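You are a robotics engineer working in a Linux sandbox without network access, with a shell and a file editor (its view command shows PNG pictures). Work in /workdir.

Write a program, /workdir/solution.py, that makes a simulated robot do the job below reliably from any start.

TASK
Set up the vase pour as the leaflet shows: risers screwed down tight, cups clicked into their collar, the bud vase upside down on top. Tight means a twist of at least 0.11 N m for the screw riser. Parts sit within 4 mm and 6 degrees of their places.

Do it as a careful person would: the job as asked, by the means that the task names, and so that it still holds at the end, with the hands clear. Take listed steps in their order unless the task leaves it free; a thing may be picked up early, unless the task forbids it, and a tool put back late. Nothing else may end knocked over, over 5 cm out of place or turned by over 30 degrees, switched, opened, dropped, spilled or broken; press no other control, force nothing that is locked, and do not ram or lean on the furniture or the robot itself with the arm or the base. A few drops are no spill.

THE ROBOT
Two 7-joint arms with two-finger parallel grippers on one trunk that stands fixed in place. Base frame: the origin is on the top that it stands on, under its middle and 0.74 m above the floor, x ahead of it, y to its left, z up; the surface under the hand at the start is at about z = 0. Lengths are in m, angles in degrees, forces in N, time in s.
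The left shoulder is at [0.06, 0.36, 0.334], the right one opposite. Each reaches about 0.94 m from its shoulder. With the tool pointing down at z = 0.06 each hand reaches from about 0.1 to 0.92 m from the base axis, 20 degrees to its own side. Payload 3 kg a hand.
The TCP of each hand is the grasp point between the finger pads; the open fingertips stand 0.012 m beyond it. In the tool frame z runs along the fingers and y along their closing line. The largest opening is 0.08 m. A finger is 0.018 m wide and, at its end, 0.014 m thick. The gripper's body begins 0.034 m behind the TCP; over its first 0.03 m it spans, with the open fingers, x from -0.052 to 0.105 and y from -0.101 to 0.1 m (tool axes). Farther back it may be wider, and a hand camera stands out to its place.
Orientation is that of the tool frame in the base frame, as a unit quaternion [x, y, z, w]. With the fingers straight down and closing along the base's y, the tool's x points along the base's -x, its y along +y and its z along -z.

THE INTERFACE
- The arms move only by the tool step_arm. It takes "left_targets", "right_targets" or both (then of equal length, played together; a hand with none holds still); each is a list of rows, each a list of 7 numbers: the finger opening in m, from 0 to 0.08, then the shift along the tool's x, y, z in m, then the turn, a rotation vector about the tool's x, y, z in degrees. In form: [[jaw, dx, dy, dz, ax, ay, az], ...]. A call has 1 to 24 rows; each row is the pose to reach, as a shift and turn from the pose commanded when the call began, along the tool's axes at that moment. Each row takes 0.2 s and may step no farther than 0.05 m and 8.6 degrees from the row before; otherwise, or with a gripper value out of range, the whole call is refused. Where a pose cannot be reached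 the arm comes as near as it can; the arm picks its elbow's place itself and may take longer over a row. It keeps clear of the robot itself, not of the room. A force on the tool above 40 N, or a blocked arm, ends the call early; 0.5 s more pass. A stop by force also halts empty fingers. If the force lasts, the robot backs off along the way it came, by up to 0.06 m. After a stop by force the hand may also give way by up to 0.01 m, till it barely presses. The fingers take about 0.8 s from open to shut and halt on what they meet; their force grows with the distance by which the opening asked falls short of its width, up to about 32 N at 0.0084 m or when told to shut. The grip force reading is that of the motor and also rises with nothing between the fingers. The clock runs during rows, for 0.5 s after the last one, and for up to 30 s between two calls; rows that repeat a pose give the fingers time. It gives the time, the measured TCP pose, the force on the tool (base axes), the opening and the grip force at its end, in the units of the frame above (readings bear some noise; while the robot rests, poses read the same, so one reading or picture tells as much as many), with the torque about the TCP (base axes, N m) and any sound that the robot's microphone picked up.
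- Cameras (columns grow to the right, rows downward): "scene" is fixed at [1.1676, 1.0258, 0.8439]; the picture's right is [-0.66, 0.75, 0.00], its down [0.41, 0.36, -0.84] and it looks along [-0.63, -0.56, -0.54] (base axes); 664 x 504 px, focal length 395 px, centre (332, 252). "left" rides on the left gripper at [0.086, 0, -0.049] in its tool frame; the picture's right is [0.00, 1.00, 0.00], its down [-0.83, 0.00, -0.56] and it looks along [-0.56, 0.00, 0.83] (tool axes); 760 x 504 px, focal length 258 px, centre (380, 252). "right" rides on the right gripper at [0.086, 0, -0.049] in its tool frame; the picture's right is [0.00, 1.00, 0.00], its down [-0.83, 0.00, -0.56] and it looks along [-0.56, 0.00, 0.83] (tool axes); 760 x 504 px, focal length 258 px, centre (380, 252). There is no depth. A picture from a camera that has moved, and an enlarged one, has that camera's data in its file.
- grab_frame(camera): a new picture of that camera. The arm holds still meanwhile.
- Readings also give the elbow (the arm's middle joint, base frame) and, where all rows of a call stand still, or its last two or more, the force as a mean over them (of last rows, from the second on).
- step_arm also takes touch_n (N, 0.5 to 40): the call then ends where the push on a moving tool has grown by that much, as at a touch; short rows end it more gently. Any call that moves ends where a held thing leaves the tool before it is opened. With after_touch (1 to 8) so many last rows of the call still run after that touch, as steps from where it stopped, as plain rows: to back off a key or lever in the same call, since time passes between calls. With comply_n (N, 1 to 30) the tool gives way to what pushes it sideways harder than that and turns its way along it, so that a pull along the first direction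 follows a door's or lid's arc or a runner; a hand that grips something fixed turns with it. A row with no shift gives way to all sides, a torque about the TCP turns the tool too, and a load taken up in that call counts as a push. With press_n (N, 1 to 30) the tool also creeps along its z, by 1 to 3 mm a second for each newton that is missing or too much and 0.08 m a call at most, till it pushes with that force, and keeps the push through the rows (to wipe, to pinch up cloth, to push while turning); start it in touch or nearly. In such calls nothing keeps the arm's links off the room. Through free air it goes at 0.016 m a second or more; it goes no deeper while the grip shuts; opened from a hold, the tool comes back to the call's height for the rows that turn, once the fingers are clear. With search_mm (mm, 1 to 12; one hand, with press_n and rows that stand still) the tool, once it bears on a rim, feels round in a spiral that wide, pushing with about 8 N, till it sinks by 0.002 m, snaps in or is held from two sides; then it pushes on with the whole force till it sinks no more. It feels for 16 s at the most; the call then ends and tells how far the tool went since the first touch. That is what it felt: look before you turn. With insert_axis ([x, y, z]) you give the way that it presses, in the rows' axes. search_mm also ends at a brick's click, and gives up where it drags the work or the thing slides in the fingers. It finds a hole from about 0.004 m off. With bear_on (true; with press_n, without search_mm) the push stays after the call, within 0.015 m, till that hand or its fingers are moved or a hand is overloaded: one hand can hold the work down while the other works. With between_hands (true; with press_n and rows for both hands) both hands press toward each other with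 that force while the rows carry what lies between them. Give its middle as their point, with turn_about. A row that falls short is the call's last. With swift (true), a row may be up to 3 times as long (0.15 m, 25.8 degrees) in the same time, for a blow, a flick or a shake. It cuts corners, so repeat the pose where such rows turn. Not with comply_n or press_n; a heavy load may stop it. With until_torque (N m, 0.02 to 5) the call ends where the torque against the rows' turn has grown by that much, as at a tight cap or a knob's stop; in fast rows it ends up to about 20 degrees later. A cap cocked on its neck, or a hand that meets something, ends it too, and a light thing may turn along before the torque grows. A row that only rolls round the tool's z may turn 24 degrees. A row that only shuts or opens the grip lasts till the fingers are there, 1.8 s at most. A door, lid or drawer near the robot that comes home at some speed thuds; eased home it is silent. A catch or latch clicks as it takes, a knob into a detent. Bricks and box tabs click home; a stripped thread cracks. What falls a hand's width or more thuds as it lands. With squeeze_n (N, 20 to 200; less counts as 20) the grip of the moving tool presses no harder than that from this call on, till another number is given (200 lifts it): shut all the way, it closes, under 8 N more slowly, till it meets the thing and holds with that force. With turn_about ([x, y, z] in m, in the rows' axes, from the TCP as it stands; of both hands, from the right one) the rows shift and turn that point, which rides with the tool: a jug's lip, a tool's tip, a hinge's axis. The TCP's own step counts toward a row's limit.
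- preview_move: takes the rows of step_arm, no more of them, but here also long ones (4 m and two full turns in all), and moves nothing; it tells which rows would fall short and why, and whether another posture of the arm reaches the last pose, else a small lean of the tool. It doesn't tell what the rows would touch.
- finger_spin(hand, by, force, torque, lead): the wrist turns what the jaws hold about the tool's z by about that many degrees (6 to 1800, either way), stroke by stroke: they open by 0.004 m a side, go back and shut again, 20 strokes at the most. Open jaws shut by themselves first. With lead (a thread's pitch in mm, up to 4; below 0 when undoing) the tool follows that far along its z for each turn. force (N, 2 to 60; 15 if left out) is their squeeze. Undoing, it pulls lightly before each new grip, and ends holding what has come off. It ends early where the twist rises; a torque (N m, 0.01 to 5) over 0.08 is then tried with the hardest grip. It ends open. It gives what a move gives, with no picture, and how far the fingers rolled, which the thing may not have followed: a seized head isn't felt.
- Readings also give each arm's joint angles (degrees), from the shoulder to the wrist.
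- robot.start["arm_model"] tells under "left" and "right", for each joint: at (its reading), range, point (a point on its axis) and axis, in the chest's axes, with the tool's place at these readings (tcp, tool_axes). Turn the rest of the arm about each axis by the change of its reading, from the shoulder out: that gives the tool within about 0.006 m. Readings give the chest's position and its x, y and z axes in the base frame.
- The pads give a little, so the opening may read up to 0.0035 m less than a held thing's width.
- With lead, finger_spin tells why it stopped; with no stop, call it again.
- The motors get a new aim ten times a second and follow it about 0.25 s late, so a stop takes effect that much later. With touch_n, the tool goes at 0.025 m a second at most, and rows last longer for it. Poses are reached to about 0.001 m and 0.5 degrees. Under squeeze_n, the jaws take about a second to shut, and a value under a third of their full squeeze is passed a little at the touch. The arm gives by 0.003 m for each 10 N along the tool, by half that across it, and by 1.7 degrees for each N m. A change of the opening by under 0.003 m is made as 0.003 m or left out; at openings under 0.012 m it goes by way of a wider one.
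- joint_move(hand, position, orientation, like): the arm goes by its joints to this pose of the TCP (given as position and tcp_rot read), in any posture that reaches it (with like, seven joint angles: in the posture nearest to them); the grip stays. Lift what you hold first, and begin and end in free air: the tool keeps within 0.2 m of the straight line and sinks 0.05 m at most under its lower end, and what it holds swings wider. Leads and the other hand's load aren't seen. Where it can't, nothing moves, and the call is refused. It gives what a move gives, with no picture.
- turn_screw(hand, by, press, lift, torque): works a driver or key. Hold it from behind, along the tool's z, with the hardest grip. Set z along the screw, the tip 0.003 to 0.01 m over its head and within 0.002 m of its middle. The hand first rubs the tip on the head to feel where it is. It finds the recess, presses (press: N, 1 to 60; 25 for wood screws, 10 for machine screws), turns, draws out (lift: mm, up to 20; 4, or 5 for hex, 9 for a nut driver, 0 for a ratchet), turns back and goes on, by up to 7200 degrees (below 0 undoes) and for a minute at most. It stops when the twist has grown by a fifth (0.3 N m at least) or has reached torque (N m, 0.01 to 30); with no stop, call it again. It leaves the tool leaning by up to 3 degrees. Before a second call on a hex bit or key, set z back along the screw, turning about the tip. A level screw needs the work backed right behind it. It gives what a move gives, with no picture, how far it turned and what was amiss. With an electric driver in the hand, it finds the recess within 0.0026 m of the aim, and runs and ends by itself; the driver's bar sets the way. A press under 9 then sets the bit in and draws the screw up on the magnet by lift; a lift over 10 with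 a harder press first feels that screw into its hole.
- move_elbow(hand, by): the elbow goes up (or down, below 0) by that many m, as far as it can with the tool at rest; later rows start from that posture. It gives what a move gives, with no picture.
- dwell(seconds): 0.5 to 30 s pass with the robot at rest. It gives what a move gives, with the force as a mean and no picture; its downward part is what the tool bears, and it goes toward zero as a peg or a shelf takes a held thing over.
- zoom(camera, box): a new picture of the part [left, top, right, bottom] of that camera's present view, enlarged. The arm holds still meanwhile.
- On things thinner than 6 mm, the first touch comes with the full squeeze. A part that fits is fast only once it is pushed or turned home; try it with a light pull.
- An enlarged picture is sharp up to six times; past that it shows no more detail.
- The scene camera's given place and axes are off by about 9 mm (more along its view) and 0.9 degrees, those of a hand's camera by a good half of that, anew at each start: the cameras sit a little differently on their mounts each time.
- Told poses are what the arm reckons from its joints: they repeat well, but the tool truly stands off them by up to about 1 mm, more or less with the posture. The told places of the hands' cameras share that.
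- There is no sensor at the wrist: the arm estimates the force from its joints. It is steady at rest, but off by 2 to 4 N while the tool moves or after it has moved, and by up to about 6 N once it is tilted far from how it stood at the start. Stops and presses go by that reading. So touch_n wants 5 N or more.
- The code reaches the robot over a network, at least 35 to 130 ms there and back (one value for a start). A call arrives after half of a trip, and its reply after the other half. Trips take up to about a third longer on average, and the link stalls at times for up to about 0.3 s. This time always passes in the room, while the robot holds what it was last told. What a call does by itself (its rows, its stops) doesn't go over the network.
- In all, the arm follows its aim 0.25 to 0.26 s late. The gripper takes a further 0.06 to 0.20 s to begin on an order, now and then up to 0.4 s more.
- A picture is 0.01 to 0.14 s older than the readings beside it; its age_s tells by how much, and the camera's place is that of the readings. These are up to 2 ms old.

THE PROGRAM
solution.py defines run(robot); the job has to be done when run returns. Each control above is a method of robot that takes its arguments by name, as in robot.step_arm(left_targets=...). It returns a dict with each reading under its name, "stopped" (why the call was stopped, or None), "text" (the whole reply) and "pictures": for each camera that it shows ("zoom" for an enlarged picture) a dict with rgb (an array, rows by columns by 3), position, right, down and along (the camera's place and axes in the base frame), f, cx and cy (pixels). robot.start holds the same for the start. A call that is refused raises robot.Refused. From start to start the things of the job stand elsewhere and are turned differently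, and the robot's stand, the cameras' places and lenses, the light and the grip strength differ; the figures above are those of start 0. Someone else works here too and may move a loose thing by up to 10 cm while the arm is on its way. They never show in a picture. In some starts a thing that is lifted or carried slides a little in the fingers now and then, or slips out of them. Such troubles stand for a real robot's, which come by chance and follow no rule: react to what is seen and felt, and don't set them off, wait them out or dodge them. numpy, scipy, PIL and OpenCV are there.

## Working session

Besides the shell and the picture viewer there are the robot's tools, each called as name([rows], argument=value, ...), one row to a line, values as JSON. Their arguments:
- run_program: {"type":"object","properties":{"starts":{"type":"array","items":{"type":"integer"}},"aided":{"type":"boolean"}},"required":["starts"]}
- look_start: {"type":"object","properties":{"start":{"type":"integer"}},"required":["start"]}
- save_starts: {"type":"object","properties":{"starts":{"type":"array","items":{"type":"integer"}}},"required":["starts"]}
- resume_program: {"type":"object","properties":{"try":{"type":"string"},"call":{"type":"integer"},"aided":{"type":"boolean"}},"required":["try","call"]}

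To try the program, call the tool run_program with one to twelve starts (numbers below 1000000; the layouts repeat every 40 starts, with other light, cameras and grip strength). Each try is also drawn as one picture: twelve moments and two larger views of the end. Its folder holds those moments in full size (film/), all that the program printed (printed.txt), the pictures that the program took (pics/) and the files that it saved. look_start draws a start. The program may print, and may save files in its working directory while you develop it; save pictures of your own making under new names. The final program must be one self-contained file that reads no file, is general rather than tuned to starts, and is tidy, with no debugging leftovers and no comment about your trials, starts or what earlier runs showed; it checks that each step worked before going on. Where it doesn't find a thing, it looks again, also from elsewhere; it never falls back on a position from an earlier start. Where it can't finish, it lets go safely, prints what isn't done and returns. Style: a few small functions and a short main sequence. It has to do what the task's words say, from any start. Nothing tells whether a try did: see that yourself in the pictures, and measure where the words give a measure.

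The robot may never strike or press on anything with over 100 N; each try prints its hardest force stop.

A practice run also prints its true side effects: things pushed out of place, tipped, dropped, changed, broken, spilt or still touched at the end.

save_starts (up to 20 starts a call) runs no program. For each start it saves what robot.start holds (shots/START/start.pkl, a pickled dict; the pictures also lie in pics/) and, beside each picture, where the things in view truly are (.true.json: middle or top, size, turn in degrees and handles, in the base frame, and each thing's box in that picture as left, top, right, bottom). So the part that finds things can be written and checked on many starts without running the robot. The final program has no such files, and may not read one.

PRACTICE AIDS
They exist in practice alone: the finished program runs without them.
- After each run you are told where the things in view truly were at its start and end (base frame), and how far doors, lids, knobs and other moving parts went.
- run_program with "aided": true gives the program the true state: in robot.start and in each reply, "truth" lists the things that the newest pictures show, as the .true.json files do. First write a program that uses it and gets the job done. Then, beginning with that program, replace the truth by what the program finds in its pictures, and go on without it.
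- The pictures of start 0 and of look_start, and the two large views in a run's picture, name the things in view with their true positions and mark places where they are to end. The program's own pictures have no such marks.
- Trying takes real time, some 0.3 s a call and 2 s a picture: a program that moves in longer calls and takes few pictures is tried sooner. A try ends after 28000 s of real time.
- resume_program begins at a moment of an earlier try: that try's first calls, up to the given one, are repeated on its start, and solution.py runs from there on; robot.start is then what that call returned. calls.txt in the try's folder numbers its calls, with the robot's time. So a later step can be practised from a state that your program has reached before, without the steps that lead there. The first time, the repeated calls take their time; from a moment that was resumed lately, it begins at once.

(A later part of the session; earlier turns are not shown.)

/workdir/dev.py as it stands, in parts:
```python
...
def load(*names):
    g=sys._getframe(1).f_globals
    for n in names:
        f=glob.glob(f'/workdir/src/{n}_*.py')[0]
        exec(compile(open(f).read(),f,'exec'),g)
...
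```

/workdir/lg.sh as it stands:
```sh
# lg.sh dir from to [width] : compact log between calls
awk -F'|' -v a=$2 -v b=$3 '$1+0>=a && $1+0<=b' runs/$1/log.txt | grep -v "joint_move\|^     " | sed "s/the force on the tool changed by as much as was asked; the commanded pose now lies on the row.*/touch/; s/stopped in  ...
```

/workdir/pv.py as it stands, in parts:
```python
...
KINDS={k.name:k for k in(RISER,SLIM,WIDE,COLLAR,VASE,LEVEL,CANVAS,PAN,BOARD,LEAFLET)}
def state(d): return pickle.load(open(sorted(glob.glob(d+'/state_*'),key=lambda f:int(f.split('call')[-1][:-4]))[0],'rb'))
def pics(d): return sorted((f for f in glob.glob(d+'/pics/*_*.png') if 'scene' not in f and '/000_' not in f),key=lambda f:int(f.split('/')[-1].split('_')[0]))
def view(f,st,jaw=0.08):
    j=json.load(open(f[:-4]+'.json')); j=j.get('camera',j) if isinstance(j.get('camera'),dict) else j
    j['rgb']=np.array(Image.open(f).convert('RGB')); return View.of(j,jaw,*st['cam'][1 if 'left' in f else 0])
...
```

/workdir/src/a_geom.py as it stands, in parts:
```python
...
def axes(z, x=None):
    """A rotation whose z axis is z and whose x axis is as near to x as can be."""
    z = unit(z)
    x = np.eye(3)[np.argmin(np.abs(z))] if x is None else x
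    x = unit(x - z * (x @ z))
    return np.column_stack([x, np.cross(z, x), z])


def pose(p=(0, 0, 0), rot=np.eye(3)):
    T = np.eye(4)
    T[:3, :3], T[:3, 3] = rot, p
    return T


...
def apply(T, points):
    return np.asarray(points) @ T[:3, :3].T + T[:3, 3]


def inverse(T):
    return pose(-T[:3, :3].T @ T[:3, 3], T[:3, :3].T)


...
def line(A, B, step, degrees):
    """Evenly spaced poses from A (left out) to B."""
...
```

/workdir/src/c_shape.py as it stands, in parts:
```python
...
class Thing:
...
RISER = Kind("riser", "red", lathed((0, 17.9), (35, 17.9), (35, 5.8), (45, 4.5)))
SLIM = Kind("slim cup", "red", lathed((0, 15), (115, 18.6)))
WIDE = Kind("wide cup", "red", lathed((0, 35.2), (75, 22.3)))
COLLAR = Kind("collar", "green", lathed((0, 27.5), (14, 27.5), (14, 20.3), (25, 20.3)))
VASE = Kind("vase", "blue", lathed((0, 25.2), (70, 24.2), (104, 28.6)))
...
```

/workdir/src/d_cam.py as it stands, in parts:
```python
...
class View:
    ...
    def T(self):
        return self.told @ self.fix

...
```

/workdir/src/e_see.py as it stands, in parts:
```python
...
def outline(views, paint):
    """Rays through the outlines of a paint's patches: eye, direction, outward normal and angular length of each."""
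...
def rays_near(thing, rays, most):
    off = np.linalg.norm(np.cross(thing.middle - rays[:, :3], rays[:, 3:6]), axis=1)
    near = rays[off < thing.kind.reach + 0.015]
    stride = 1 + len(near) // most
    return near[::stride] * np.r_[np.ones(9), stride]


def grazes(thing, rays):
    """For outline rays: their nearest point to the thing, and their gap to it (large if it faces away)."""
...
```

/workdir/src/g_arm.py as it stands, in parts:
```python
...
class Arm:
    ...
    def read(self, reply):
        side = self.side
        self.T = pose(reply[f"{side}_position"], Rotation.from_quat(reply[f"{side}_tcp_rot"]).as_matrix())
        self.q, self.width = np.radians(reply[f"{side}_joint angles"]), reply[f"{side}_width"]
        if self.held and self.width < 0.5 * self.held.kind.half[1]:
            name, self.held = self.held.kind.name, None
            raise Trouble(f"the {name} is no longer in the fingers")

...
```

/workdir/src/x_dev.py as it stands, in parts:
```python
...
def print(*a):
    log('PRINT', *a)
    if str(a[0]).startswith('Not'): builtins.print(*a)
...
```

View /workdir/runs/017_start14/film.png

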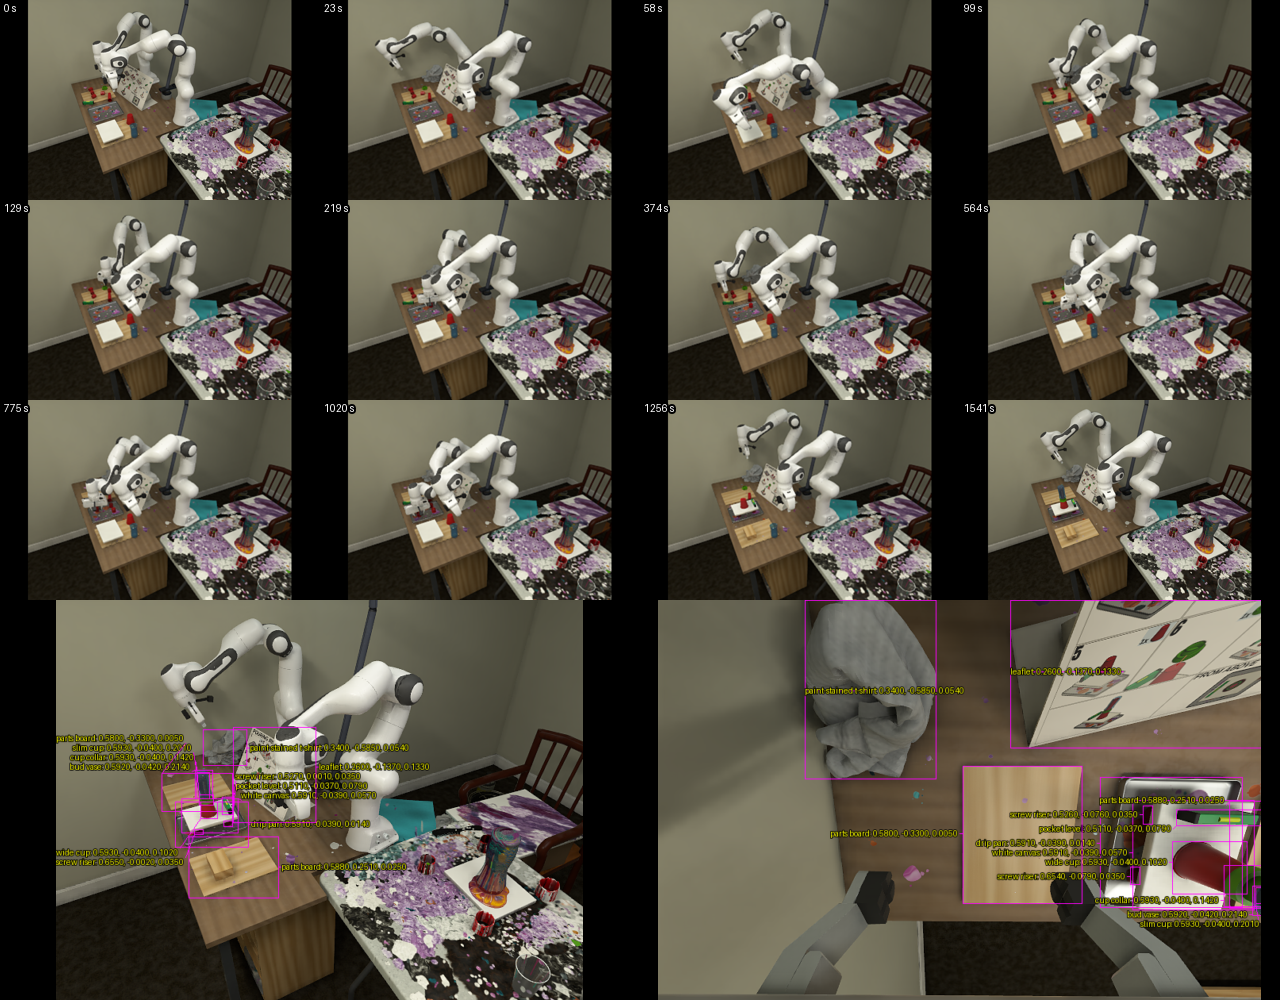

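```bash
cd /workdir && bash lg.sh 017_start14 461 600 200 ; cat runs/017_start14/printed.txt | head -20; head -5 runs/017_start14/calls.txt
```

```text
461|1346 s {'touch_n': 5} r [599.2 -312.6 82.4] w33.2 F[-1.4, 2.3, 1.3] Tz0.43 
462|1348 s {'touch_n': 5} r [600.2 -313.3 81.1] w33.2 F[-0.3, 3.7, 2.4] Tz0.48 ["STOP 4: touch
462|1348 lowered, above goal 0.6
463|1349 s  r [599.3 -312.6 81.1] w51.2 F[-1.3, 3.6, 1.5] Tz0.36 
464|1351 s  r [599.7 -364.4 110.5] w51.2 F[-0.1, 1.8, -0.2] Tz0.54 
465|1352 s  r [599.7 -364.5 110.4] w80.0 F[-0.2, 1.9, -0.1] Tz0.52 
469|1358 refit slim cup [600.0 -311.7 66.8] tilt 0.0 yaw 0.0 | err [-0.0 -0.7 -0.2] tilt 0 yaw 180.0 sup 0.70 moved [-0.3 -1.1 -0.2]
473|1362 refit collar [593.4 -40.4 142.3] tilt 0.0 yaw 0.0 | err [0.4 -0.4 0.3] tilt 0 yaw -2.0 sup 0.90 moved [0.0 -0.2 0.1]
473|1362 plan right slim cup tool tilt 0 cam z -0.00 pitch 0 at [600.0 -311.7 107.0]
474|1364 s  r [578.0 78.5 270.6] w52.0 F[1.6, 0.5, 1.5] Tz0.01 
477|1369 s {'touch_n': 8} r [600.4 -311.7 106.9] w52.0 F[-0.8, 1.7, 1.5] Tz0.07 
478|1372 s {'squeeze_n': 20} r [600.5 -311.7 107.2] w33.2 F[-0.7, 2.0, 2.3] Tz0.09 
479|1373 s  r [599.8 -312.0 146.8] w33.2 F[0.4, -0.1, 0.2] Tz-0.11 
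480|1375 s  r [600.9 -311.3 329.8] w33.2 F[-0.9, 0.8, -0.3] Tz0.02 
482|1380 s  r [592.7 -38.5 272.6] w35.6 F[1.1, 1.5, -1.4] Tz-0.05 
483|1380 held slim cup [592.7 -38.6 232.1] tilt 0.1 yaw 105.0 | err [0.7 -0.6 0.1] tilt 0 yaw -150.0 truth-expected in tool [0.3 0.9 0.1]
484|1381 s  r [593.7 -41.1 258.4] w35.6 F[1.7, 1.5, -0.3] Tz0.09 
485|1383 s {'touch_n': 5} r [593.4 -40.5 243.7] w35.6 F[0.2, 2.5, -0.2] Tz0.0 
486|1384 s {'touch_n': 5} r [593.7 -40.5 242.2] w35.6 F[-1.1, 2.2, 2.8] Tz0.0 
486|1384 lowered, above goal 0.4
487|1386 s  r [593.7 -40.2 240.1] w51.6 F[1.4, 0.8, -0.9] Tz0.08 
488|1387 s  r [593.3 -40.2 300.6] w51.6 F[0.5, 1.3, -0.4] Tz0.08 
489|1389 s  r [593.3 -40.2 300.3] w23.2 F[0.4, 1.2, -0.4] Tz0.07 
491|1391 s  r [593.6 -41.1 284.9] w23.2 F[1.2, 0.9, 1.6] Tz0.04 
492|1393 s {'touch_n': 5} r [594.5 -40.6 271.5] w23.2 F[0.2, 0.6, 0.6] Tz-0.08 ["STOP 10: touch
492|1393 top at 259.5
493|1394 s  r [594.5 -40.2 271.4] w23.2 F[-1.0, -0.4, 3.6] Tz-0.05 
494|1396 s  r [594.0 -39.9 271.6] w23.2 F[-0.7, -0.6, 5.4] Tz-0.04 
495|1397 s  r [594.0 -40.6 271.4] w23.2 F[-0.7, 0.3, 7.7] Tz-0.02 
496|1398 s  r [594.3 -40.2 271.3] w23.2 F[0.1, 0.8, 10.6] Tz-0.04 
497|1399 s  r [595.1 -40.2 271.2] w23.2 F[0.4, 1.1, 12.0] Tz0.0 
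498|1400 s  r [595.0 -40.0 271.1] w23.2 F[0.5, 0.7, 15.3] Tz-0.01 
499|1401 s  r [594.4 -40.3 270.2] w23.2 F[-1.1, -0.9, 16.2] Tz0.03 ['heard: snap']
500|1403 s  r [594.5 -40.2 270.2] w23.2 F[-1.5, -1.1, 19.4] Tz0.02 
501|1404 s  r [594.6 -40.1 270.2] w23.2 F[-1.8, -1.2, 21.2] Tz0.01 
502|1405 s  r [593.9 -40.3 278.2] w23.2 F[-0.2, 1.7, -0.1] Tz-0.01 
503|1407 s  r [593.7 -40.2 337.7] w23.2 F[0.5, 1.6, 0.0] Tz0.06 
504|1408 s  r [593.7 -40.2 337.5] w80.0 F[0.4, 1.7, 0.1] Tz0.04 
508|1412 refit slim cup [596.0 -40.7 200.8] tilt 3.5 yaw -173.8 | err [3.0 -0.7 -0.2] tilt 0 yaw -150.0 sup 0.66 moved [2.4 -0.2 -0.9]
508|1412 === STEP 10 cap_with_vase cpu 67
514|1422 refit slim cup [592.6 -41.1 202.4] tilt 2.1 yaw 128.4 | err [-0.4 -1.1 1.4] tilt 0 yaw -150.0 sup 0.72 moved [-3.3 -0.5 1.6]
518|1427 refit vase [477.4 354.5 61.2] tilt 0.0 yaw 0.0 | err [-1.6 -1.5 0.2] tilt 0 yaw -46.0 sup 0.77 moved [-0.0 0.0 -0.6]
518|1427 plan left vase tool tilt 90 cam z 1.00 pitch 90 at [476.6 357.4 69.0]
519|1430 s  l [526.9 463.9 189.8] w71.6 F[1.1, 0.5, 0.6] Tz0.23 
520|1431 s  l [526.4 464.0 230.0] w71.6 F[2.5, 2.6, 0.1] Tz0.2 
523|1436 s  l [460.7 415.6 68.9] w71.6 F[0.6, 2.1, -3.1] Tz-0.2 
525|1440 s {'touch_n': 8} l [476.7 357.5 68.6] w71.6 F[1.8, 3.6, -1.5] Tz-0.38 
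526|1442 s {'squeeze_n': 20} l [476.7 357.6 68.5] w52.0 F[1.9, 3.8, -0.9] Tz-0.4 
527|1443 s  l [476.4 357.2 108.8] w52.0 F[2.0, 2.5, -5.7] Tz-0.41 
528|1446 s  l [476.4 356.5 330.9] w52.0 F[0.9, 2.1, -3.5] Tz-0.31 
530|1447 s  l [476.1 356.9 370.1] w52.0 F[1.8, 1.3, -3.7] Tz-0.42 
533|1451 held vase [464.6 425.0 47.3] tilt 90.1 yaw -180.0 | err [0.6 -0.0 0.3] tilt 90 yaw -90.0 truth-expected in tool [0.6 0.0 0.3]
534|1452 s  l [457.0 424.9 37.6] w52.0 F[0.1, 0.0, -0.5] Tz0.18 
535|1453 s {'touch_n': 5} l [457.5 425.1 33.1] w52.0 F[1.1, -0.2, -1.6] Tz0.21 
536|1454 s {'touch_n': 5} l [457.2 425.4 30.7] w52.0 F[1.5, 1.0, 0.7] Tz0.3 ["STOP 5: touch
536|1454 lowered, above goal -0.4
537|1456 s  l [457.2 425.4 30.6] w70.8 F[1.5, 1.3, 0.6] Tz0.34 
538|1457 s  l [457.1 425.4 90.6] w70.8 F[0.9, 0.3, -0.1] Tz0.03 
548|1471 s  l [420.2 459.9 339.8] w80.0 F[1.0, -0.5, -0.3] Tz-0.03 
556|1481 pan pan [589.8 -40.2 10.0] tilt 0.0 yaw -0.9 | err [-1.2 -1.2 0.0] tilt 0 yaw -1.0
556|1481 survey 
560|1487 refit slim cup [592.6 -41.2 202.6] tilt 2.2 yaw 128.0 | err [-0.4 -1.2 1.6] tilt 0 yaw -150.0 sup 0.73 moved [1.4 0.4 0.2]
564|1491 refit vase [462.5 421.7 27.9] tilt 89.1 yaw -179.5 | err [-2.5 -1.3 -0.1] tilt 88 yaw -94.0 sup 0.83 moved [-0.1 0.6 -0.8]
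564|1491 plan left vase tool tilt 16 cam z 0.27 pitch 105 at [470.3 421.8 30.5]
565|1494 s  l [493.6 536.6 156.8] w72.2 F[1.6, 1.2, -0.8] Tz0.11 
568|1500 s {'touch_n': 8} l [470.5 420.9 30.8] w72.2 F[1.8, 0.8, 1.3] Tz0.19 
569|1502 s {'squeeze_n': 20} l [470.3 420.5 30.6] w49.6 F[1.3, 1.2, -0.5] Tz0.15 
570|1503 s  l [469.9 420.5 71.0] w49.6 F[1.1, 1.0, -2.8] Tz0.14 
571|1507 s  l [469.7 420.7 329.8] w49.6 F[1.4, 1.1, -2.3] Tz0.25 
574|1511 held vase [592.2 -41.2 331.6] tilt 179.9 yaw -52.3 | err [0.2 0.8 -2.4] tilt 179 yaw -137.0 truth-expected in tool [-2.5 0.3 0.1]
575|1512 s  l [594.8 -38.7 326.3] w49.6 F[1.2, 2.0, -1.7] Tz0.08 
576|1518 s {'touch_n': 5} l [593.3 -38.8 278.9] w49.6 F[2.1, 1.9, -1.5] Tz-0.06 
577|1523 s {'touch_n': 5} l [594.7 -38.7 231.8] w49.6 F[1.8, 2.8, -1.3] Tz0.07 
578|1524 s {'touch_n': 5} l [594.3 -38.6 224.3] w49.6 F[0.6, 2.4, -2.1] Tz0.17 
579|1526 s {'touch_n': 5} l [593.7 -38.4 219.8] w49.6 F[1.5, 2.2, -1.8] Tz0.03 
579|1526 lowered, above goal -2.1
580|1527 s  l [593.7 -38.5 219.8] w70.6 F[1.4, 2.4, -0.5] Tz0.06 
581|1529 s  l [623.2 11.5 235.5] w70.6 F[-0.2, 1.3, 0.0] Tz0.06 
582|1530 s  l [623.1 11.3 235.5] w79.6 F[-0.3, 1.3, -0.1] Tz0.05 
583|1532 s  l [623.1 12.1 330.3] w79.6 F[1.0, 3.5, -0.9] Tz-0.06 
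588|1538 refit vase [590.2 -43.0 213.2] tilt 180.0 yaw 0.0 | err [-1.8 -1.0 -0.8] tilt 180 yaw -137.0 sup 0.89 moved [-2.1 -2.1 1.2]
589|1540 END cpu 74
1 1.8 s joint_move
2 5.5 s joint_move
3 5.6 s grab_frame
4 7.4 s joint_move
5 9.2 s joint_move
```

```bash
cd /workdir && grep -n "PRINT\|REFUSED\|STEP" runs/017_start{0,1,12}/log.txt | cut -c1-260; bash lg.sh 017_start1 227 285 220
```

```text
runs/017_start0/log.txt:1:0|0 === STEP 0 outer cpu 0
runs/017_start0/log.txt:35:39|57 === STEP 1 fit_riser cpu 30
runs/017_start0/log.txt:68:73|121 PRINT Trying again: the riser has moved
runs/017_start0/log.txt:127:126|367 PRINT Trying again: the riser is not tight on its nut
runs/017_start0/log.txt:161:153|419 === STEP 2 fit_riser cpu 45
runs/017_start0/log.txt:220:211|667 === STEP 3 fit_riser cpu 49
runs/017_start0/log.txt:279:269|918 PRINT Trying again: the riser is not tight on its nut
runs/017_start0/log.txt:312:297|970 === STEP 4 fit_riser cpu 57
runs/017_start0/log.txt:324:309|990 PRINT Trying again: the riser is no longer in the fingers
runs/017_start0/log.txt:347:330|1018 PRINT Trying again: the riser is not where it was
runs/017_start0/log.txt:394:386|1106 PRINT Trying again: the riser has moved
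runs/017_start0/log.txt:395:386|1106 PRINT Not done (the riser has moved): riser, canvas, level, wide cup, collar, slim cup, vase
runs/017_start1/log.txt:1:0|0 === STEP 0 outer cpu 0
runs/017_start1/log.txt:35:39|60 === STEP 1 fit_riser cpu 29
runs/017_start1/log.txt:71:74|290 === STEP 2 fit_riser cpu 31
runs/017_start1/log.txt:108:110|499 === STEP 3 fit_riser cpu 32
runs/017_start1/log.txt:169:169|741 === STEP 4 fit_riser cpu 35
runs/017_start1/log.txt:229:227|987 === STEP 5 fit_canvas cpu 39
runs/017_start1/log.txt:290:282|1090 === STEP 6 stand_on_canvas cpu 55
runs/017_start1/log.txt:314:306|1123 === STEP 7 stand_on_canvas cpu 55
runs/017_start1/log.txt:339:331|1157 === STEP 8 click_on cpu 57
runs/017_start1/log.txt:383:375|1221 === STEP 9 click_on cpu 58
runs/017_start1/log.txt:394:387|1242   REFUSED joint_move it found no way there; nothing moved
runs/017_start1/log.txt:395:387|1242 PRINT Trying again: joint_move was refused: it found no way there; nothing moved
runs/017_start1/log.txt:484:478|1370 === STEP 10 cap_with_vase cpu 72
runs/017_start1/log.txt:501:497|1401   REFUSED joint_move it found no way there; nothing moved
runs/017_start1/log.txt:502:497|1401 PRINT Trying again: joint_move was refused: it found no way there; nothing moved
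runs/017_start12/log.txt:1:0|0 === STEP 0 outer cpu 0
runs/017_start12/log.txt:35:39|64 === STEP 1 fit_riser cpu 30
runs/017_start12/log.txt:48:53|101   REFUSED joint_move it found no way there; nothing moved
runs/017_start12/log.txt:49:53|101 PRINT Trying again: joint_move was refused: it found no way there; nothing moved
runs/017_start12/log.txt:117:116|196 PRINT Trying again: the riser is no longer in the fingers
runs/017_start12/log.txt:178:170|437 === STEP 2 fit_riser cpu 46
runs/017_start12/log.txt:192:185|459   REFUSED joint_move it found no way there; nothing moved
runs/017_start12/log.txt:193:185|459 PRINT Trying again: joint_move was refused: it found no way there; nothing moved
runs/017_start12/log.txt:195:186|460 PRINT Trying again: no free way for the right arm
runs/017_start12/log.txt:197:187|462 PRINT Trying again: no free way for the right arm
runs/017_start12/log.txt:198:187|462 PRINT Not done (no free way for the right arm): riser, riser, riser, canvas, level, wide cup, collar, slim cup, vase
227|987 s  r [399.9 -25.8 120.1] w22.8 F[0.6, -2.2, -1.9] Tz-0.11 
227|987 === STEP 5 fit_canvas cpu 39
228|988 s  r [400.0 -25.8 119.8] w79.8 F[0.6, -2.2, -1.9] Tz-0.11 
232|992 pan pan [455.9 22.2 10.0] tilt 0.0 yaw -170.2 | err [0.9 0.2 -0.0] tilt 0 yaw -170.0
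238|1002 refit canvas [497.2 343.6 44.9] tilt 0.0 yaw 87.5 | err [0.2 -0.4 -0.1] tilt 0 yaw 88.0 sup 0.96 moved [0.5 -0.7 -0.9]
238|1002 carry 0.1 turn 102 [('[424.3 252.5 52.6]', 5, np.float64(-0.09)), ('[570.2 434.7 38.9]', 15, np.float64(-0.26))]
240|1020 s  l [420.6 460.2 340.4] w40.1 F[0.5, 0.7, -0.4] Tz0.07 
243|1027 s  r [420.0 -459.5 339.9] w39.7 F[-0.1, -1.9, -1.3] Tz-0.1 
247|1035 s {'touch_n': 8} r [419.4 246.0 52.8] w39.7 F[0.6, -1.8, -0.7] Tz0.02 
248|1038 s {'touch_n': 8} l [575.7 440.3 38.8] w40.1 F[0.0, 1.3, -0.2] Tz0.1 
249|1040    dwell {'seconds': 0.5} 
249|1040 clamp 1.1
250|1041 s  r [423.0 251.2 51.9] w39.7 F[0.8, -2.5, -1.2] Tz0.1 l [571.9 435.5 38.5] w40.1 F[-1.3, 1.7, -0.7] Tz0.08 
251|1042    dwell {'seconds': 0.5} 
251|1042 clamp 0.9
252|1043 s  r [423.5 252.0 52.0] w39.7 F[0.2, -2.5, -0.3] Tz0.02 l [571.7 435.6 38.4] w40.1 F[-1.3, 1.5, -0.6] Tz0.08 
253|1044    dwell {'seconds': 0.5} 
253|1044 clamp 1.1
254|1045 s  r [424.3 252.1 52.3] w39.9 F[-0.2, -2.8, 0.0] Tz0.06 l [571.1 434.8 38.3] w40.1 F[-1.3, 2.2, -0.9] Tz0.12 
255|1046    dwell {'seconds': 0.5} 
255|1046 clamp 1.8
256|1047 s  r [424.6 252.6 52.0] w40.1 F[-0.8, -4.6, 0.1] Tz0.02 l [570.8 434.5 38.5] w40.3 F[0.5, 4.1, -0.7] Tz0.08 
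257|1048    dwell {'seconds': 0.5} 
257|1048 clamp 3.9
258|1049 s  r [424.7 252.4 52.0] w40.1 F[-1.3, -6.1, -0.6] Tz-0.03 l [570.8 434.1 39.0] w40.3 F[1.7, 5.8, -0.4] Tz0.0 
259|1050    dwell {'seconds': 0.5} 
259|1050 clamp 5.5
260|1051 s  r [425.2 252.7 51.8] w40.3 F[-3.4, -8.4, 0.4] Tz-0.09 l [570.5 434.3 39.3] w40.5 F[3.7, 7.6, -0.7] Tz-0.01 
261|1052    dwell {'seconds': 0.5} 
261|1052 clamp 8.3
262|1053 s  r [425.0 253.2 51.4] w41.0 F[-6.8, -11.3, 0.7] Tz-0.02 l [571.2 435.5 40.2] w37.4 F[5.1, 10.6, -0.7] Tz0.01 
263|1054    dwell {'seconds': 0.5} 
263|1054 clamp 12.3
264|1060 s  r [543.9 9.3 107.8] w39.7 F[1.7, -2.9, -1.1] Tz-0.08 l [386.3 182.0 97.3] w40.5 F[-0.7, 3.4, -1.3] Tz0.08 
265|1062 s  r [561.1 -29.8 78.1] w39.7 F[2.4, -2.3, -1.4] Tz0.08 l [351.1 74.8 67.6] w40.5 F[-2.7, 3.2, -0.8] Tz0.22 
266|1063    dwell {'seconds': 0.5} 
266|1063 clamp 3.3
267|1064 s  r [561.1 -30.0 78.0] w39.7 F[2.5, -2.4, -1.5] Tz0.07 l [350.6 73.8 68.8] w40.5 F[-1.4, 2.1, -1.1] Tz0.13 
268|1068 s {'touch_n': 5} r [560.5 -30.3 60.3] w39.5 F[0.0, -1.7, -0.8] Tz0.14 l [350.9 73.8 51.4] w40.3 F[0.8, 0.5, -0.5] Tz0.05 
269|1071 s  r [569.5 -34.2 60.8] w39.5 F[0.4, -2.3, -1.0] Tz-0.11 l [342.1 77.6 51.8] w40.3 F[0.6, 1.8, 1.0] Tz0.12 ['the left forearm leant on something, up to 5 N']
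270|1072 s  r [569.7 -34.6 120.7] w39.5 F[-0.5, -1.7, -0.4] Tz-0.2 
271|1074 s  l [341.0 77.8 111.0] w40.3 F[-1.4, 3.6, -1.4] Tz0.02 
271|1074 laid canvas [455.9 22.1 53.9] tilt 0.2 yaw -170.2 | err [-41.1 -321.9 8.9] tilt 0 yaw 88.0 place [455.9 22.2 55.5]
274|1080 s  r [569.7 -34.2 120.3] w79.4 F[-0.3, -1.4, -0.2] Tz-0.2 
278|1086 pan pan [456.3 21.6 10.0] tilt 0.0 yaw -170.3 | err [1.3 -0.4 -0.0] tilt 0 yaw -170.0
282|1090 refit canvas [455.1 22.1 56.5] tilt 0.0 yaw -170.2 | err [-0.9 0.1 -0.5] tilt 0 yaw -170.0 sup 0.47 moved [-0.8 0.0 2.6]
282|1090 === STEP 6 stand_on_canvas cpu 55
```

```bash
cd /workdir && python3 - <<'E'
import json
for t in json.load(open('shots/14/pics/000_scene.true.json')) if 0 else []: print(t)
import glob
f=glob.glob('shots/14/**/*.true.json',recursive=True); print(f)
d=json.load(open(f[0]))
for t in (d if isinstance(d,list) else d.get('things',d)): print(t)
E
cat dev.py tv.py mont.py lint.py | head -120
```

```text
['shots/14/pics/000_scene.true.json', 'shots/14/pics/000_right.true.json', 'shots/14/pics/000_left.true.json']
{'name': 'drip pan', 'centre': [0.591, -0.036, 0.014], 'size': [0.27, 0.215, 0.028], 'yaw': 0.0, 'tilt': 0, 'foot_top_z': [0.0, 0.028], 'box': [150, 254, 242, 312]}
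{'name': 'white canvas', 'centre': [0.638, 0.252, 0.045], 'size': [0.203, 0.152, 0.017], 'yaw': 91.0, 'tilt': 0, 'foot_top_z': [0.036, 0.053], 'box': [171, 301, 241, 362]}
{'name': 'pocket level', 'centre': [0.698, -0.222, 0.023], 'size': [0.1, 0.016, 0.028], 'yaw': 157.0, 'tilt': 0, 'foot_top_z': [0.009, 0.037], 'box': [137, 254, 167, 264]}
{'name': 'wide cup', 'centre': [0.448, 0.195, 0.047], 'size': [0.07, 0.07, 0.075], 'yaw': -146.0, 'tilt': 0, 'foot_top_z': [0.009, 0.084], 'box': [248, 286, 269, 315]}
{'name': 'bud vase', 'centre': [0.479, 0.356, 0.061], 'size': [0.058, 0.058, 0.104], 'yaw': -46.0, 'tilt': 0, 'foot_top_z': [0.009, 0.113], 'box': [257, 310, 277, 348]}
{'name': 'screw riser', 'centre': [0.625, -0.367, 0.026], 'size': [0.036, 0.034, 0.045], 'yaw': 176.0, 'tilt': 90, 'foot_top_z': [0.009, 0.043], 'box': [157, 227, 168, 240]}
{'name': 'screw riser', 'centre': [0.631, -0.298, 0.026], 'size': [0.036, 0.034, 0.045], 'yaw': 120.0, 'tilt': 90, 'foot_top_z': [0.009, 0.043], 'box': [159, 237, 173, 249]}
{'name': 'screw riser', 'centre': [0.629, -0.437, 0.026], 'size': [0.036, 0.034, 0.045], 'yaw': 125.0, 'tilt': 90, 'foot_top_z': [0.009, 0.043], 'box': [152, 219, 165, 231]}
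{'name': 'screw riser', 'centre': [0.534, -0.312, 0.026], 'size': [0.036, 0.034, 0.045], 'yaw': -111.0, 'tilt': 90, 'foot_top_z': [0.009, 0.043], 'box': [183, 230, 195, 240]}
{'name': 'cup collar', 'centre': [0.491, -0.413, 0.022], 'size': [0.056, 0.056, 0.025], 'yaw': -17.0, 'tilt': 0, 'foot_top_z': [0.009, 0.034], 'box': [186, 216, 201, 227]}
{'name': 'slim cup', 'centre': [0.497, -0.221, 0.026], 'size': [0.038, 0.036, 0.115], 'yaw': 165.0, 'tilt': 89, 'foot_top_z': [0.006, 0.045], 'box': [201, 233, 212, 257]}
{'name': 'parts board', 'centre': [0.58, -0.33, 0.005], 'size': [0.22, 0.29, 0.009], 'yaw': 90.0, 'tilt': 0, 'foot_top_z': [0.0, 0.009], 'box': [133, 218, 222, 266]}
{'name': 'leaflet', 'centre': [0.26, -0.137, 0.133], 'size': [0.42, 0.193, 0.265], 'yaw': 103.0, 'tilt': 0, 'foot_top_z': [0.0, 0.265], 'box': [223, 161, 327, 280]}
{'name': 'parts board', 'centre': [0.588, 0.251, 0.025], 'size': [0.22, 0.29, 0.049], 'yaw': 91.0, 'tilt': 0, 'foot_top_z': [0.0, 0.049], 'box': [167, 300, 280, 375]}
{'name': 'paint-stained t-shirt', 'centre': [0.34, -0.585, 0.054], 'corners': [[0.237, -0.682, 0.011], [0.457, -0.678, 0.009], [0.456, -0.56, 0.009], [0.259, -0.512, 0.104]], 'top_z': 0.17, 'own_corners': [[0.319, -0.679, 0.002], [0.323, -0.642, 0.001], [0.418, -0.683, 0.021], [0.356, -0.68, 0.002]], 'lies_open': 0.12, 'neck': [0.339, -0.536, 0.099], 'box': [185, 171, 240, 206]}
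import pickle,glob,time,sys,os
def load(*names):
    g=sys._getframe(1).f_globals
    for n in names:
        f=glob.glob(f'/workdir/src/{n}_*.py')[0]
        exec(compile(open(f).read(),f,'exec'),g)
def data(s):
    f=sorted(glob.glob(f'/workdir/runs/*_start{s}/views.pkl'))[-1]
    return pickle.load(open(f,'rb'))
from dev import *
load('a','b','c','d','e','f')
def views(s):
    out,truth,start=data(s); R=[]
    fn=f'cache/fix{s}.pkl'
    if not os.path.exists(fn):
        F={}
        for side in('right','left'):
            F[side]=calibrate([View.of(p,OPEN,np.eye(4),1) for sd,tag,p in out if sd==side and tag!='zoom'])
        pickle.dump(F,open(fn,'wb'))
    F=pickle.load(open(fn,'rb'))
    for sd,tag,p in out:
        if tag!='zoom':
            v=View.of(p,OPEN,*F[sd]); v.tag=tag; v.side=sd; R.append(v)
    return R,[t for t in truth if t['centre'][2]>-0.1]
def draw(v,th,im,col=(0,255,255)):
    for lo,hi in th.kind.pieces:
        ar=np.array([heading(a) for a in np.arange(2.5,360,5)])
        P=np.vstack([np.sign(ar)*[x,y,0]+r*ar+[0,sh,z] for z,x,y,r,sh in(lo,hi)])
        u=v.project(apply(th.T,P)); cv2.polylines(im,[cv2.convexHull((u*16).astype(np.int32))],True,col,1,cv2.LINE_AA,4)
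NAMES={'screw riser':RISER,'slim cup':SLIM,'wide cup':WIDE,'cup collar':COLLAR,'bud vase':VASE,'pocket level':LEVEL,'white canvas':CANVAS,'drip pan':PAN,'parts board':BOARD,'leaflet':LEAFLET}
import sys,glob
from PIL import Image, ImageDraw
# usage: mont.py dir cols scale ids...
d,cols,sc=sys.argv[1],int(sys.argv[2]),float(sys.argv[3])
fs=[]
for i in sys.argv[4:]:
    fs+=sorted(glob.glob(f'{d}/pics/{int(i):03d}_*.png')) if i.isdigit() else sorted(glob.glob(f'{d}/{i}'))
w,h=int(760*sc),int(504*sc)
W=Image.new('RGB',(w*cols,h*((len(fs)+cols-1)//cols)))
for k,f in enumerate(fs):
    im=Image.open(f).convert('RGB'); im.thumbnail((w,h),Image.LANCZOS) if sc<=1 else None
    ImageDraw.Draw(im).text((2,2),f.split('/')[-1],fill=(255,255,0))
    W.paste(im,((k%cols)*w,(k//cols)*h))
W.save('/workdir/m.png')
import sys,builtins,dis,types
src=open(sys.argv[1] if len(sys.argv)>1 else 'solution.py').read()
g={'__name__':'x'}; code=compile(src,'solution.py','exec'); import types as _t
m=_t.ModuleType('x'); sys.modules['x']=m; g=m.__dict__; exec(code,g)
used=set()
def walk(c):
    for i in dis.get_instructions(c):
        if i.opname in('LOAD_GLOBAL','LOAD_NAME','LOAD_ATTR','LOAD_METHOD'): used.add(i.argval)
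        if i.opname=='LOAD_GLOBAL' and i.argval not in g and not hasattr(builtins,i.argval): print('undefined',i.argval,'in',c.co_name)
    for k in c.co_consts:
        if isinstance(k,types.CodeType): walk(k)
walk(code)
print('unused:',[k for k in g if k not in used and not k.startswith('__')])
```

```bash
cd /workdir && awk -F'|' '$1+0>=297 && $1+0<=330' runs/017_start0/log.txt | cut -c1-250; echo; awk -F'|' '$1+0>=100 && $1+0<=140' runs/017_start12/log.txt | cut -c1-250
```

```text
297|970    step_arm  r [447.8 15.5 120.4] w23.2 F[0.6, 0.0, -0.2] Tz-0.03 
297|970 === STEP 4 fit_riser cpu 57
298|972    step_arm  r [447.8 15.5 120.3] w79.4 F[0.6, 0.0, -0.1] Tz-0.02 
299|974    joint_move  r [724.7 -378.8 154.5] w79.4 F[0.8, -1.2, -0.9] Tz0.01 
301|976    joint_move  r [695.0 -162.2 154.4] w79.4 F[-1.0, -0.9, 0.4] Tz0.04 
302|976 refit riser [662.9 -276.6 26.2] tilt 89.1 yaw 43.5 | err [0.9 0.4 0.2] tilt 90 yaw 133.0 sup 0.88 moved [0.3 -0.2 -0.7]
302|976 plan right riser tool tilt 44 cam z 0.70 pitch 45 at [667.7 -272.1 29.4]
303|980    step_arm  r [694.7 -160.7 154.4] w50.5 F[-0.7, -2.0, 0.1] Tz0.02 
304|982    joint_move  r [698.0 -243.4 72.9] w50.5 F[-0.2, -2.1, -0.7] Tz-0.09 
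306|985    step_arm {'touch_n': 8} r [667.6 -272.2 29.8] w50.5 F[2.9, -3.1, 0.2] Tz-0.15 
307|987    step_arm {'squeeze_n': 200} r [667.5 -272.2 29.6] w35.3 F[2.6, -3.3, 0.3] Tz-0.15 
308|988    step_arm  r [667.6 -272.1 69.0] w35.3 F[0.6, -2.9, -2.4] Tz0.02 
309|990    step_arm  r [667.2 -271.6 157.5] w0.0 F[0.5, -3.1, -2.5] Tz-0.28 ['stopped in row 4 (right hand): the held thing left the tool; the commanded pose is now the measured one']
309|990 PRINT Trying again: the riser is no longer in the fingers
310|992    step_arm  r [667.3 -271.5 157.6] w80.2 F[0.8, -3.3, -2.5] Tz-0.21 ['heard: thud']
311|994    joint_move  r [481.1 -200.0 322.4] w80.2 F[1.3, -2.1, 0.2] Tz-0.19 
313|997    joint_move  r [669.2 -121.9 286.8] w80.2 F[-0.6, -3.2, 0.6] Tz-0.31 
315|999    joint_move  r [672.4 -441.8 286.9] w80.2 F[0.5, -0.5, -1.4] Tz0.01 
317|1001    joint_move  r [481.7 -440.0 312.3] w80.2 F[1.8, -0.8, 1.1] Tz-0.05 
319|1003    joint_move  l [481.2 200.2 322.2] w80.2 F[0.3, 0.3, -0.5] Tz0.01 
321|1006    joint_move  l [669.7 122.7 286.2] w80.2 F[-0.2, 1.6, -1.7] Tz0.06 
323|1007    joint_move  l [672.8 442.5 286.5] w80.2 F[1.8, -1.1, -1.9] Tz-0.27 
325|1010    joint_move  l [481.6 440.3 312.1] w80.2 F[0.3, 0.5, -0.9] Tz-0.05 
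326|1010 pan pan [521.5 6.0 10.0] tilt 0.0 yaw -156.7 | err [-0.5 0.0 0.0] tilt 0 yaw -157.0
326|1010 survey 
327|1017    joint_move  l [429.9 185.1 158.7] w80.2 F[1.3, 1.6, 0.7] Tz0.16 
329|1018    joint_move  l [466.8 402.6 158.6] w80.2 F[-1.3, -1.4, -0.6] Tz-0.14 
330|1018 refit riser [390.7 303.1 40.1] tilt 92.3 yaw -154.1 | err [-57.3 288.1 5.1] tilt 0 yaw 12.0 sup 0.26 moved [-10.1 1.1 9.2]
330|1018 PRINT Trying again: the riser is not where it was

100|175    step_arm  r [611.4 -388.6 83.4] w79.9 F[1.2, 1.3, 1.3] Tz-0.09 
101|177    joint_move  r [691.2 -357.0 116.4] w79.9 F[2.4, 2.4, 1.7] Tz0.03 
102|179    joint_move  r [738.7 -407.3 159.7] w79.9 F[-0.8, 0.5, 1.8] Tz0.06 
104|181    joint_move  r [595.2 -240.2 160.2] w79.9 F[1.1, 1.1, 1.7] Tz0.04 
105|181 refit riser [629.2 -357.2 31.5] tilt 0.0 yaw 0.0 | err [0.2 0.8 -0.5] tilt 0 yaw 150.0 sup 0.86 moved [-1.2 -2.3 -0.2]
106|183    joint_move  r [685.2 -84.8 234.6] w79.9 F[-1.3, 0.6, 1.6] Tz0.11 
108|185    joint_move  r [485.1 174.7 236.0] w79.9 F[-1.0, 1.3, 1.4] Tz0.07 
109|185 pan pan [555.2 21.4 10.0] tilt 0.0 yaw 87.3 | err [0.2 1.4 0.0] tilt 0 yaw 87.0
109|185 plan right riser tool tilt 0 cam z -0.00 pitch 0 at [629.2 -357.2 34.0]
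110|187    step_arm  r [485.9 173.9 234.9] w50.0 F[-0.3, 1.1, 0.9] Tz0.05 
111|189    joint_move  r [629.3 -357.9 94.6] w50.0 F[0.4, 0.0, 1.0] Tz0.03 
113|192    step_arm {'touch_n': 8} r [628.7 -357.0 33.3] w50.0 F[-0.4, 3.1, 3.0] Tz0.21 
114|194    step_arm {'squeeze_n': 200} r [628.7 -357.0 33.4] w35.2 F[0.0, 3.2, 3.4] Tz0.21 
115|195    step_arm  r [628.8 -356.8 73.8] w35.2 F[0.9, 0.4, 0.1] Tz-0.09 
116|196    step_arm  r [628.6 -356.6 109.9] w0.0 F[0.2, 0.9, 0.3] Tz-0.2 ['stopped in row 2 (right hand): the held thing left the tool; the commanded pose is now the measured one']
116|196 PRINT Trying again: the riser is no longer in the fingers
117|198    step_arm  r [628.7 -356.6 109.8] w79.9 F[0.2, 0.9, 0.3] Tz-0.21 
118|200    joint_move  r [481.4 -200.1 323.0] w79.9 F[1.5, -0.3, 0.1] Tz-0.18 
120|203    joint_move  r [670.0 -122.4 286.6] w79.9 F[-0.7, 0.9, 0.3] Tz0.17 
122|204    joint_move  r [672.0 -441.7 286.3] w79.9 F[2.2, 2.0, 2.8] Tz0.06 
124|207    joint_move  r [480.9 -440.3 312.3] w79.9 F[1.6, 1.2, 1.4] Tz0.15 
126|209    joint_move  l [481.8 200.9 322.1] w79.9 F[0.1, -1.3, 0.7] Tz0.03 
128|213    joint_move  l [669.2 121.9 286.3] w79.9 F[0.9, -1.3, 2.7] Tz-0.09 
130|215    joint_move  l [673.4 438.9 286.5] w79.9 F[0.5, 0.2, 3.0] Tz-0.17 
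132|218    joint_move  l [481.7 439.4 312.8] w79.9 F[0.4, -1.0, 3.1] Tz-0.11 
133|218 pan pan [555.5 20.8 10.0] tilt 0.0 yaw 87.3 | err [0.5 0.8 0.0] tilt 0 yaw 87.0
133|218 survey 
134|225    joint_move  r [738.3 -412.3 160.5] w79.9 F[-1.6, 0.6, 0.6] Tz0.08 
136|227    joint_move  r [596.0 -244.3 160.7] w79.9 F[0.4, -0.1, 1.5] Tz0.02 
137|227 refit riser [631.1 -358.9 31.5] tilt 0.0 yaw 0.0 | err [0.1 1.1 -0.5] tilt 0 yaw 140.0 sup 0.85 moved [0.5 0.4 -1.0]
138|230    joint_move  r [685.3 -85.1 234.3] w79.9 F[-0.3, 1.2, 1.0] Tz0.14 
140|232    joint_move  r [486.8 173.0 235.5] w79.9 F[-1.8, -0.7, 2.1] Tz0.14 
```

```bash
cd /workdir && ls runs/017_start14/pics | head -8; ls runs/017_start14/pics | wc -l; grep -c grab_frame runs/017_start14/calls.txt; grep grab_frame runs/017_start14/calls.txt | awk '{printf "%s ",$1}'; echo; ls runs/017_start14/pics/*.png | sed 's/.*\///' | tr '\n' ' '; cat t11.py
```

```text
000_left.json
000_left.png
000_right.json
000_right.png
000_scene.json
000_scene.png
004_right.json
004_right.png
258
126
3 6 8 10 12 14 16 18 20 22 25 27 29 31 33 35 37 39 41 43 47 55 65 67 69 71 75 82 104 106 109 117 125 127 129 131 134 141 161 163 166 174 185 187 189 191 194 201 221 223 226 234 242 244 246 248 251 258 280 282 286 288 293 297 326 328 330 332 334 336 339 346 354 356 360 362 364 371 378 380 382 387 394 396 400 402 404 406 411 418 441 443 445 447 451 459 467 469 471 473 476 483 506 508 512 514 516 518 524 532 540 542 544 546 549 551 553 555 557 559 561 563 566 573 585 587 
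000_left.png 000_right.png 000_scene.png 004_right.png 007_right.png 010_right.png 012_right.png 014_right.png 017_right.png 019_right.png 022_right.png 024_right.png 027_left.png 030_left.png 033_left.png 035_left.png 037_left.png 040_left.png 042_left.png 045_left.png 047_left.png 050_right.png 052_right.png 057_right.png 067_right.png 079_right.png 081_right.png 084_right.png 086_right.png 091_right.png 099_right.png 126_right.png 128_right.png 132_right.png 140_right.png 149_right.png 151_right.png 153_right.png 155_right.png 159_right.png 166_right.png 190_right.png 192_right.png 195_right.png 204_right.png 215_right.png 217_right.png 219_right.png 221_right.png 224_right.png 232_right.png 255_right.png 257_right.png 260_right.png 268_right.png 276_right.png 278_right.png 280_right.png 283_right.png 286_right.png 293_right.png 317_right.png 319_right.png 324_left.png 326_left.png 331_left.png 335_right.png 365_right.png 367_right.png 369_right.png 371_right.png 373_right.png 375_right.png 378_right.png 385_right.png 394_right.png 396_right.png 400_left.png 402_left.png 404_left.png 411_left.png 418_left.png 420_left.png 422_left.png 427_left.png 434_left.png 436_left.png 441_right.png 443_right.png 445_right.png 447_right.png 452_right.png 459_right.png 482_right.png 484_right.png 487_right.png 489_right.png 493_right.png 501_right.png 509_right.png 511_right.png 513_right.png 515_right.png 518_right.png 525_right.png 549_right.png 551_right.png 555_left.png 557_left.png 559_left.png 561_left.png 567_left.png 576_left.png 584_right.png 586_right.png 589_right.png 591_right.png 594_left.png 596_left.png 598_left.png 600_left.png 602_left.png 604_left.png 606_left.png 608_left.png 611_left.png 618_left.png 630_left.png 632_left.png from pv import *
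d=sys.argv[1]; st=state(d); P=pics(d)
calls=[int(l.split()[0]) for l in open(d+'/calls.txt') if 'grab_frame' in l]
ims=[]
for c in map(int,sys.argv[2:]):
    f=P[calls.index(c)]; v=view(f,st,0.035); im=v.rgb.copy()
    for ct in cv2.findContours(v.masks['red']&v.clear,cv2.RETR_LIST,cv2.CHAIN_APPROX_NONE)[0]: cv2.polylines(im,[ct],True,(0,255,0),1)
    ims.append(np.vstack([cv2.resize(x[290:490,280:480],None,fx=2,fy=2,interpolation=cv2.INTER_CUBIC) for x in(v.rgb,im)]))
Image.fromarray(np.hstack(ims)).save('m.png')
```

```bash
cd /workdir && cat >> pv.py <<'E'
import re
def grabs(d):
    """DEV call number -> picture file"""
    log=open(d+'/log.txt').read(); refused=[int(m) for m in re.findall(r'^(\d+)\|\d+ +REFUSED',log,re.M)]
    calls=[int(l.split()[0]) for l in open(d+'/calls.txt') if 'grab_frame' in l]
    if not any('refused' in l for l in open(d+'/calls.txt')):
        out=[]
        for c in calls:
            for r in refused: c+= c>=r
            out.append(c)
        calls=out
    return dict(zip(calls,pics(d)))
def refits(pat,name=None):
    """close looks: (label, kind, estimate middle, truth middle, true tilt, true yaw, views)"""
    R=[]
    for d in sorted(glob.glob('runs/'+pat)):
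        g=grabs(d); st=state(d); cs=sorted(g)
        for m in re.finditer(r'^(\d+)\|\d+ refit (.*?) \[(.*?)\] tilt (\S+) yaw (\S+) \| err \[(.*?)\] tilt (\S+) yaw (\S+) sup (\S+)',open(d+'/log.txt').read(),re.M):
            if name and m[2]!=name: continue
            n=int(m[1]); est=np.array(m[3].split(),float)/1000; tr=est-np.array(m[6].split(),float)/1000
            cc=[c for c in cs if c<=n][-2:]
            R.append(dict(label=f'{d[5:]}:{n}',kind=KINDS[m[2]],est=est,tilt=float(m[4]),yaw=float(m[5]),truth=tr,ttilt=float(m[7]),tyaw=float(m[8]),sup=float(m[9]),views=[view(g[c],st) for c in cc]))
    return R
E
cat > t14.py <<'E'
from pv import *
import matplotlib; matplotlib.use('Agg'); import matplotlib.pyplot as plt
fig,ax=plt.subplots(1,4,figsize=(16,8))
for a,(name,kind) in zip(ax,[('wide cup',WIDE),('riser',RISER),('collar',COLLAR),('vase',VASE)]):
  for r in refits('017*',name):
    if r['ttilt'] not in (0,180) : continue
    th=Thing(kind,pose(r['est'],axes(Z if r['ttilt']==0 else -Z)))
    th.T[2,3]=r['truth'][2]
    rays=rays_near(th,outline(r['views'],kind.paint),3000)
    pts,g=grazes(th,rays); ok=np.abs(g)<0.004
    # draw each ray as hyperbola in (r,z)
    for ray in rays[ok][::6]:
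        t=np.sum((th.middle-ray[:3])*ray[3:6])+np.linspace(-0.07,0.07,60)
        p=apply(inverse(th.T),ray[:3]+t[:,None]*ray[3:6])
        a.plot(np.hypot(p[:,0],p[:,1])*1000,(p[:,2]+kind.height/2)*1000,'k',lw=0.15,alpha=0.4)
  for lo,hi in kind.pieces: a.plot([lo[3]*1000,hi[3]*1000],[(lo[0]+kind.height/2)*1000,(hi[0]+kind.height/2)*1000],'r')
  a.set_xlim(0,40); a.set_ylim(-5,kind.height*1000+5); a.grid(alpha=0.3); a.set_title(name)
plt.tight_layout(); plt.savefig('m.png')
E
python3 t14.py
```

```text
Traceback (most recent call last):
  File "/workdir/t14.py", line 2, in <module>
    import matplotlib; matplotlib.use('Agg'); import matplotlib.pyplot as plt
    ^^^^^^^^^^^^^^^^^
ModuleNotFoundError: No module named 'matplotlib'
```

```bash
cd /workdir && cat > t14.py <<'E'
from pv import *
ims=[]
for name,kind in [('wide cup',WIDE),('riser',RISER),('collar',COLLAR),('vase',VASE),('slim cup',SLIM)]:
  acc=np.zeros((980,330),np.float32); S=8
  for r in refits('017*',name):
    if r['ttilt'] not in (0,180) : continue
    th=Thing(kind,pose(r['est'],axes(Z if r['ttilt']==0 else -Z)))
    th.T[2,3]=r['truth'][2]
    rays=rays_near(th,outline(r['views'],kind.paint),3000)
    pts,g=grazes(th,rays); ok=np.abs(g)<0.004
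    for ray in rays[ok][::2]:
        t=np.sum((th.middle-ray[:3])*ray[3:6])+np.linspace(-0.09,0.09,80)
        p=apply(inverse(th.T),ray[:3]+t[:,None]*ray[3:6])
        u=np.c_[np.hypot(p[:,0],p[:,1])*1000*S,940-(p[:,2]+kind.height/2)*1000*S]
        one=np.zeros(acc.shape,np.uint8); cv2.polylines(one,[u.astype(np.int32)],False,1); acc+=one
  im=np.dstack([255-np.clip(acc/np.percentile(acc,99.5)*255,0,255)]*3).astype(np.uint8)
  for k in range(0,120,10): cv2.line(im,(0,940-k*S),(330,940-k*S),(150,200,255)); cv2.putText(im,str(k),(0,940-k*S),0,0.4,(0,0,255))
  for k in range(0,45,5): cv2.line(im,(k*S,0),(k*S,980),(150,200,255)); cv2.putText(im,str(k),(k*S,975),0,0.4,(0,0,255))
  for lo,hi in kind.pieces: cv2.line(im,*[(int(s[3]*1000*S),int(940-(s[0]+kind.height/2)*1000*S)) for s in (lo,hi)],(255,0,0))
  ims.append(im)
Image.fromarray(np.hstack(ims)).save('m.png')
E
python3 t14.py
```

```text
(no output)
```

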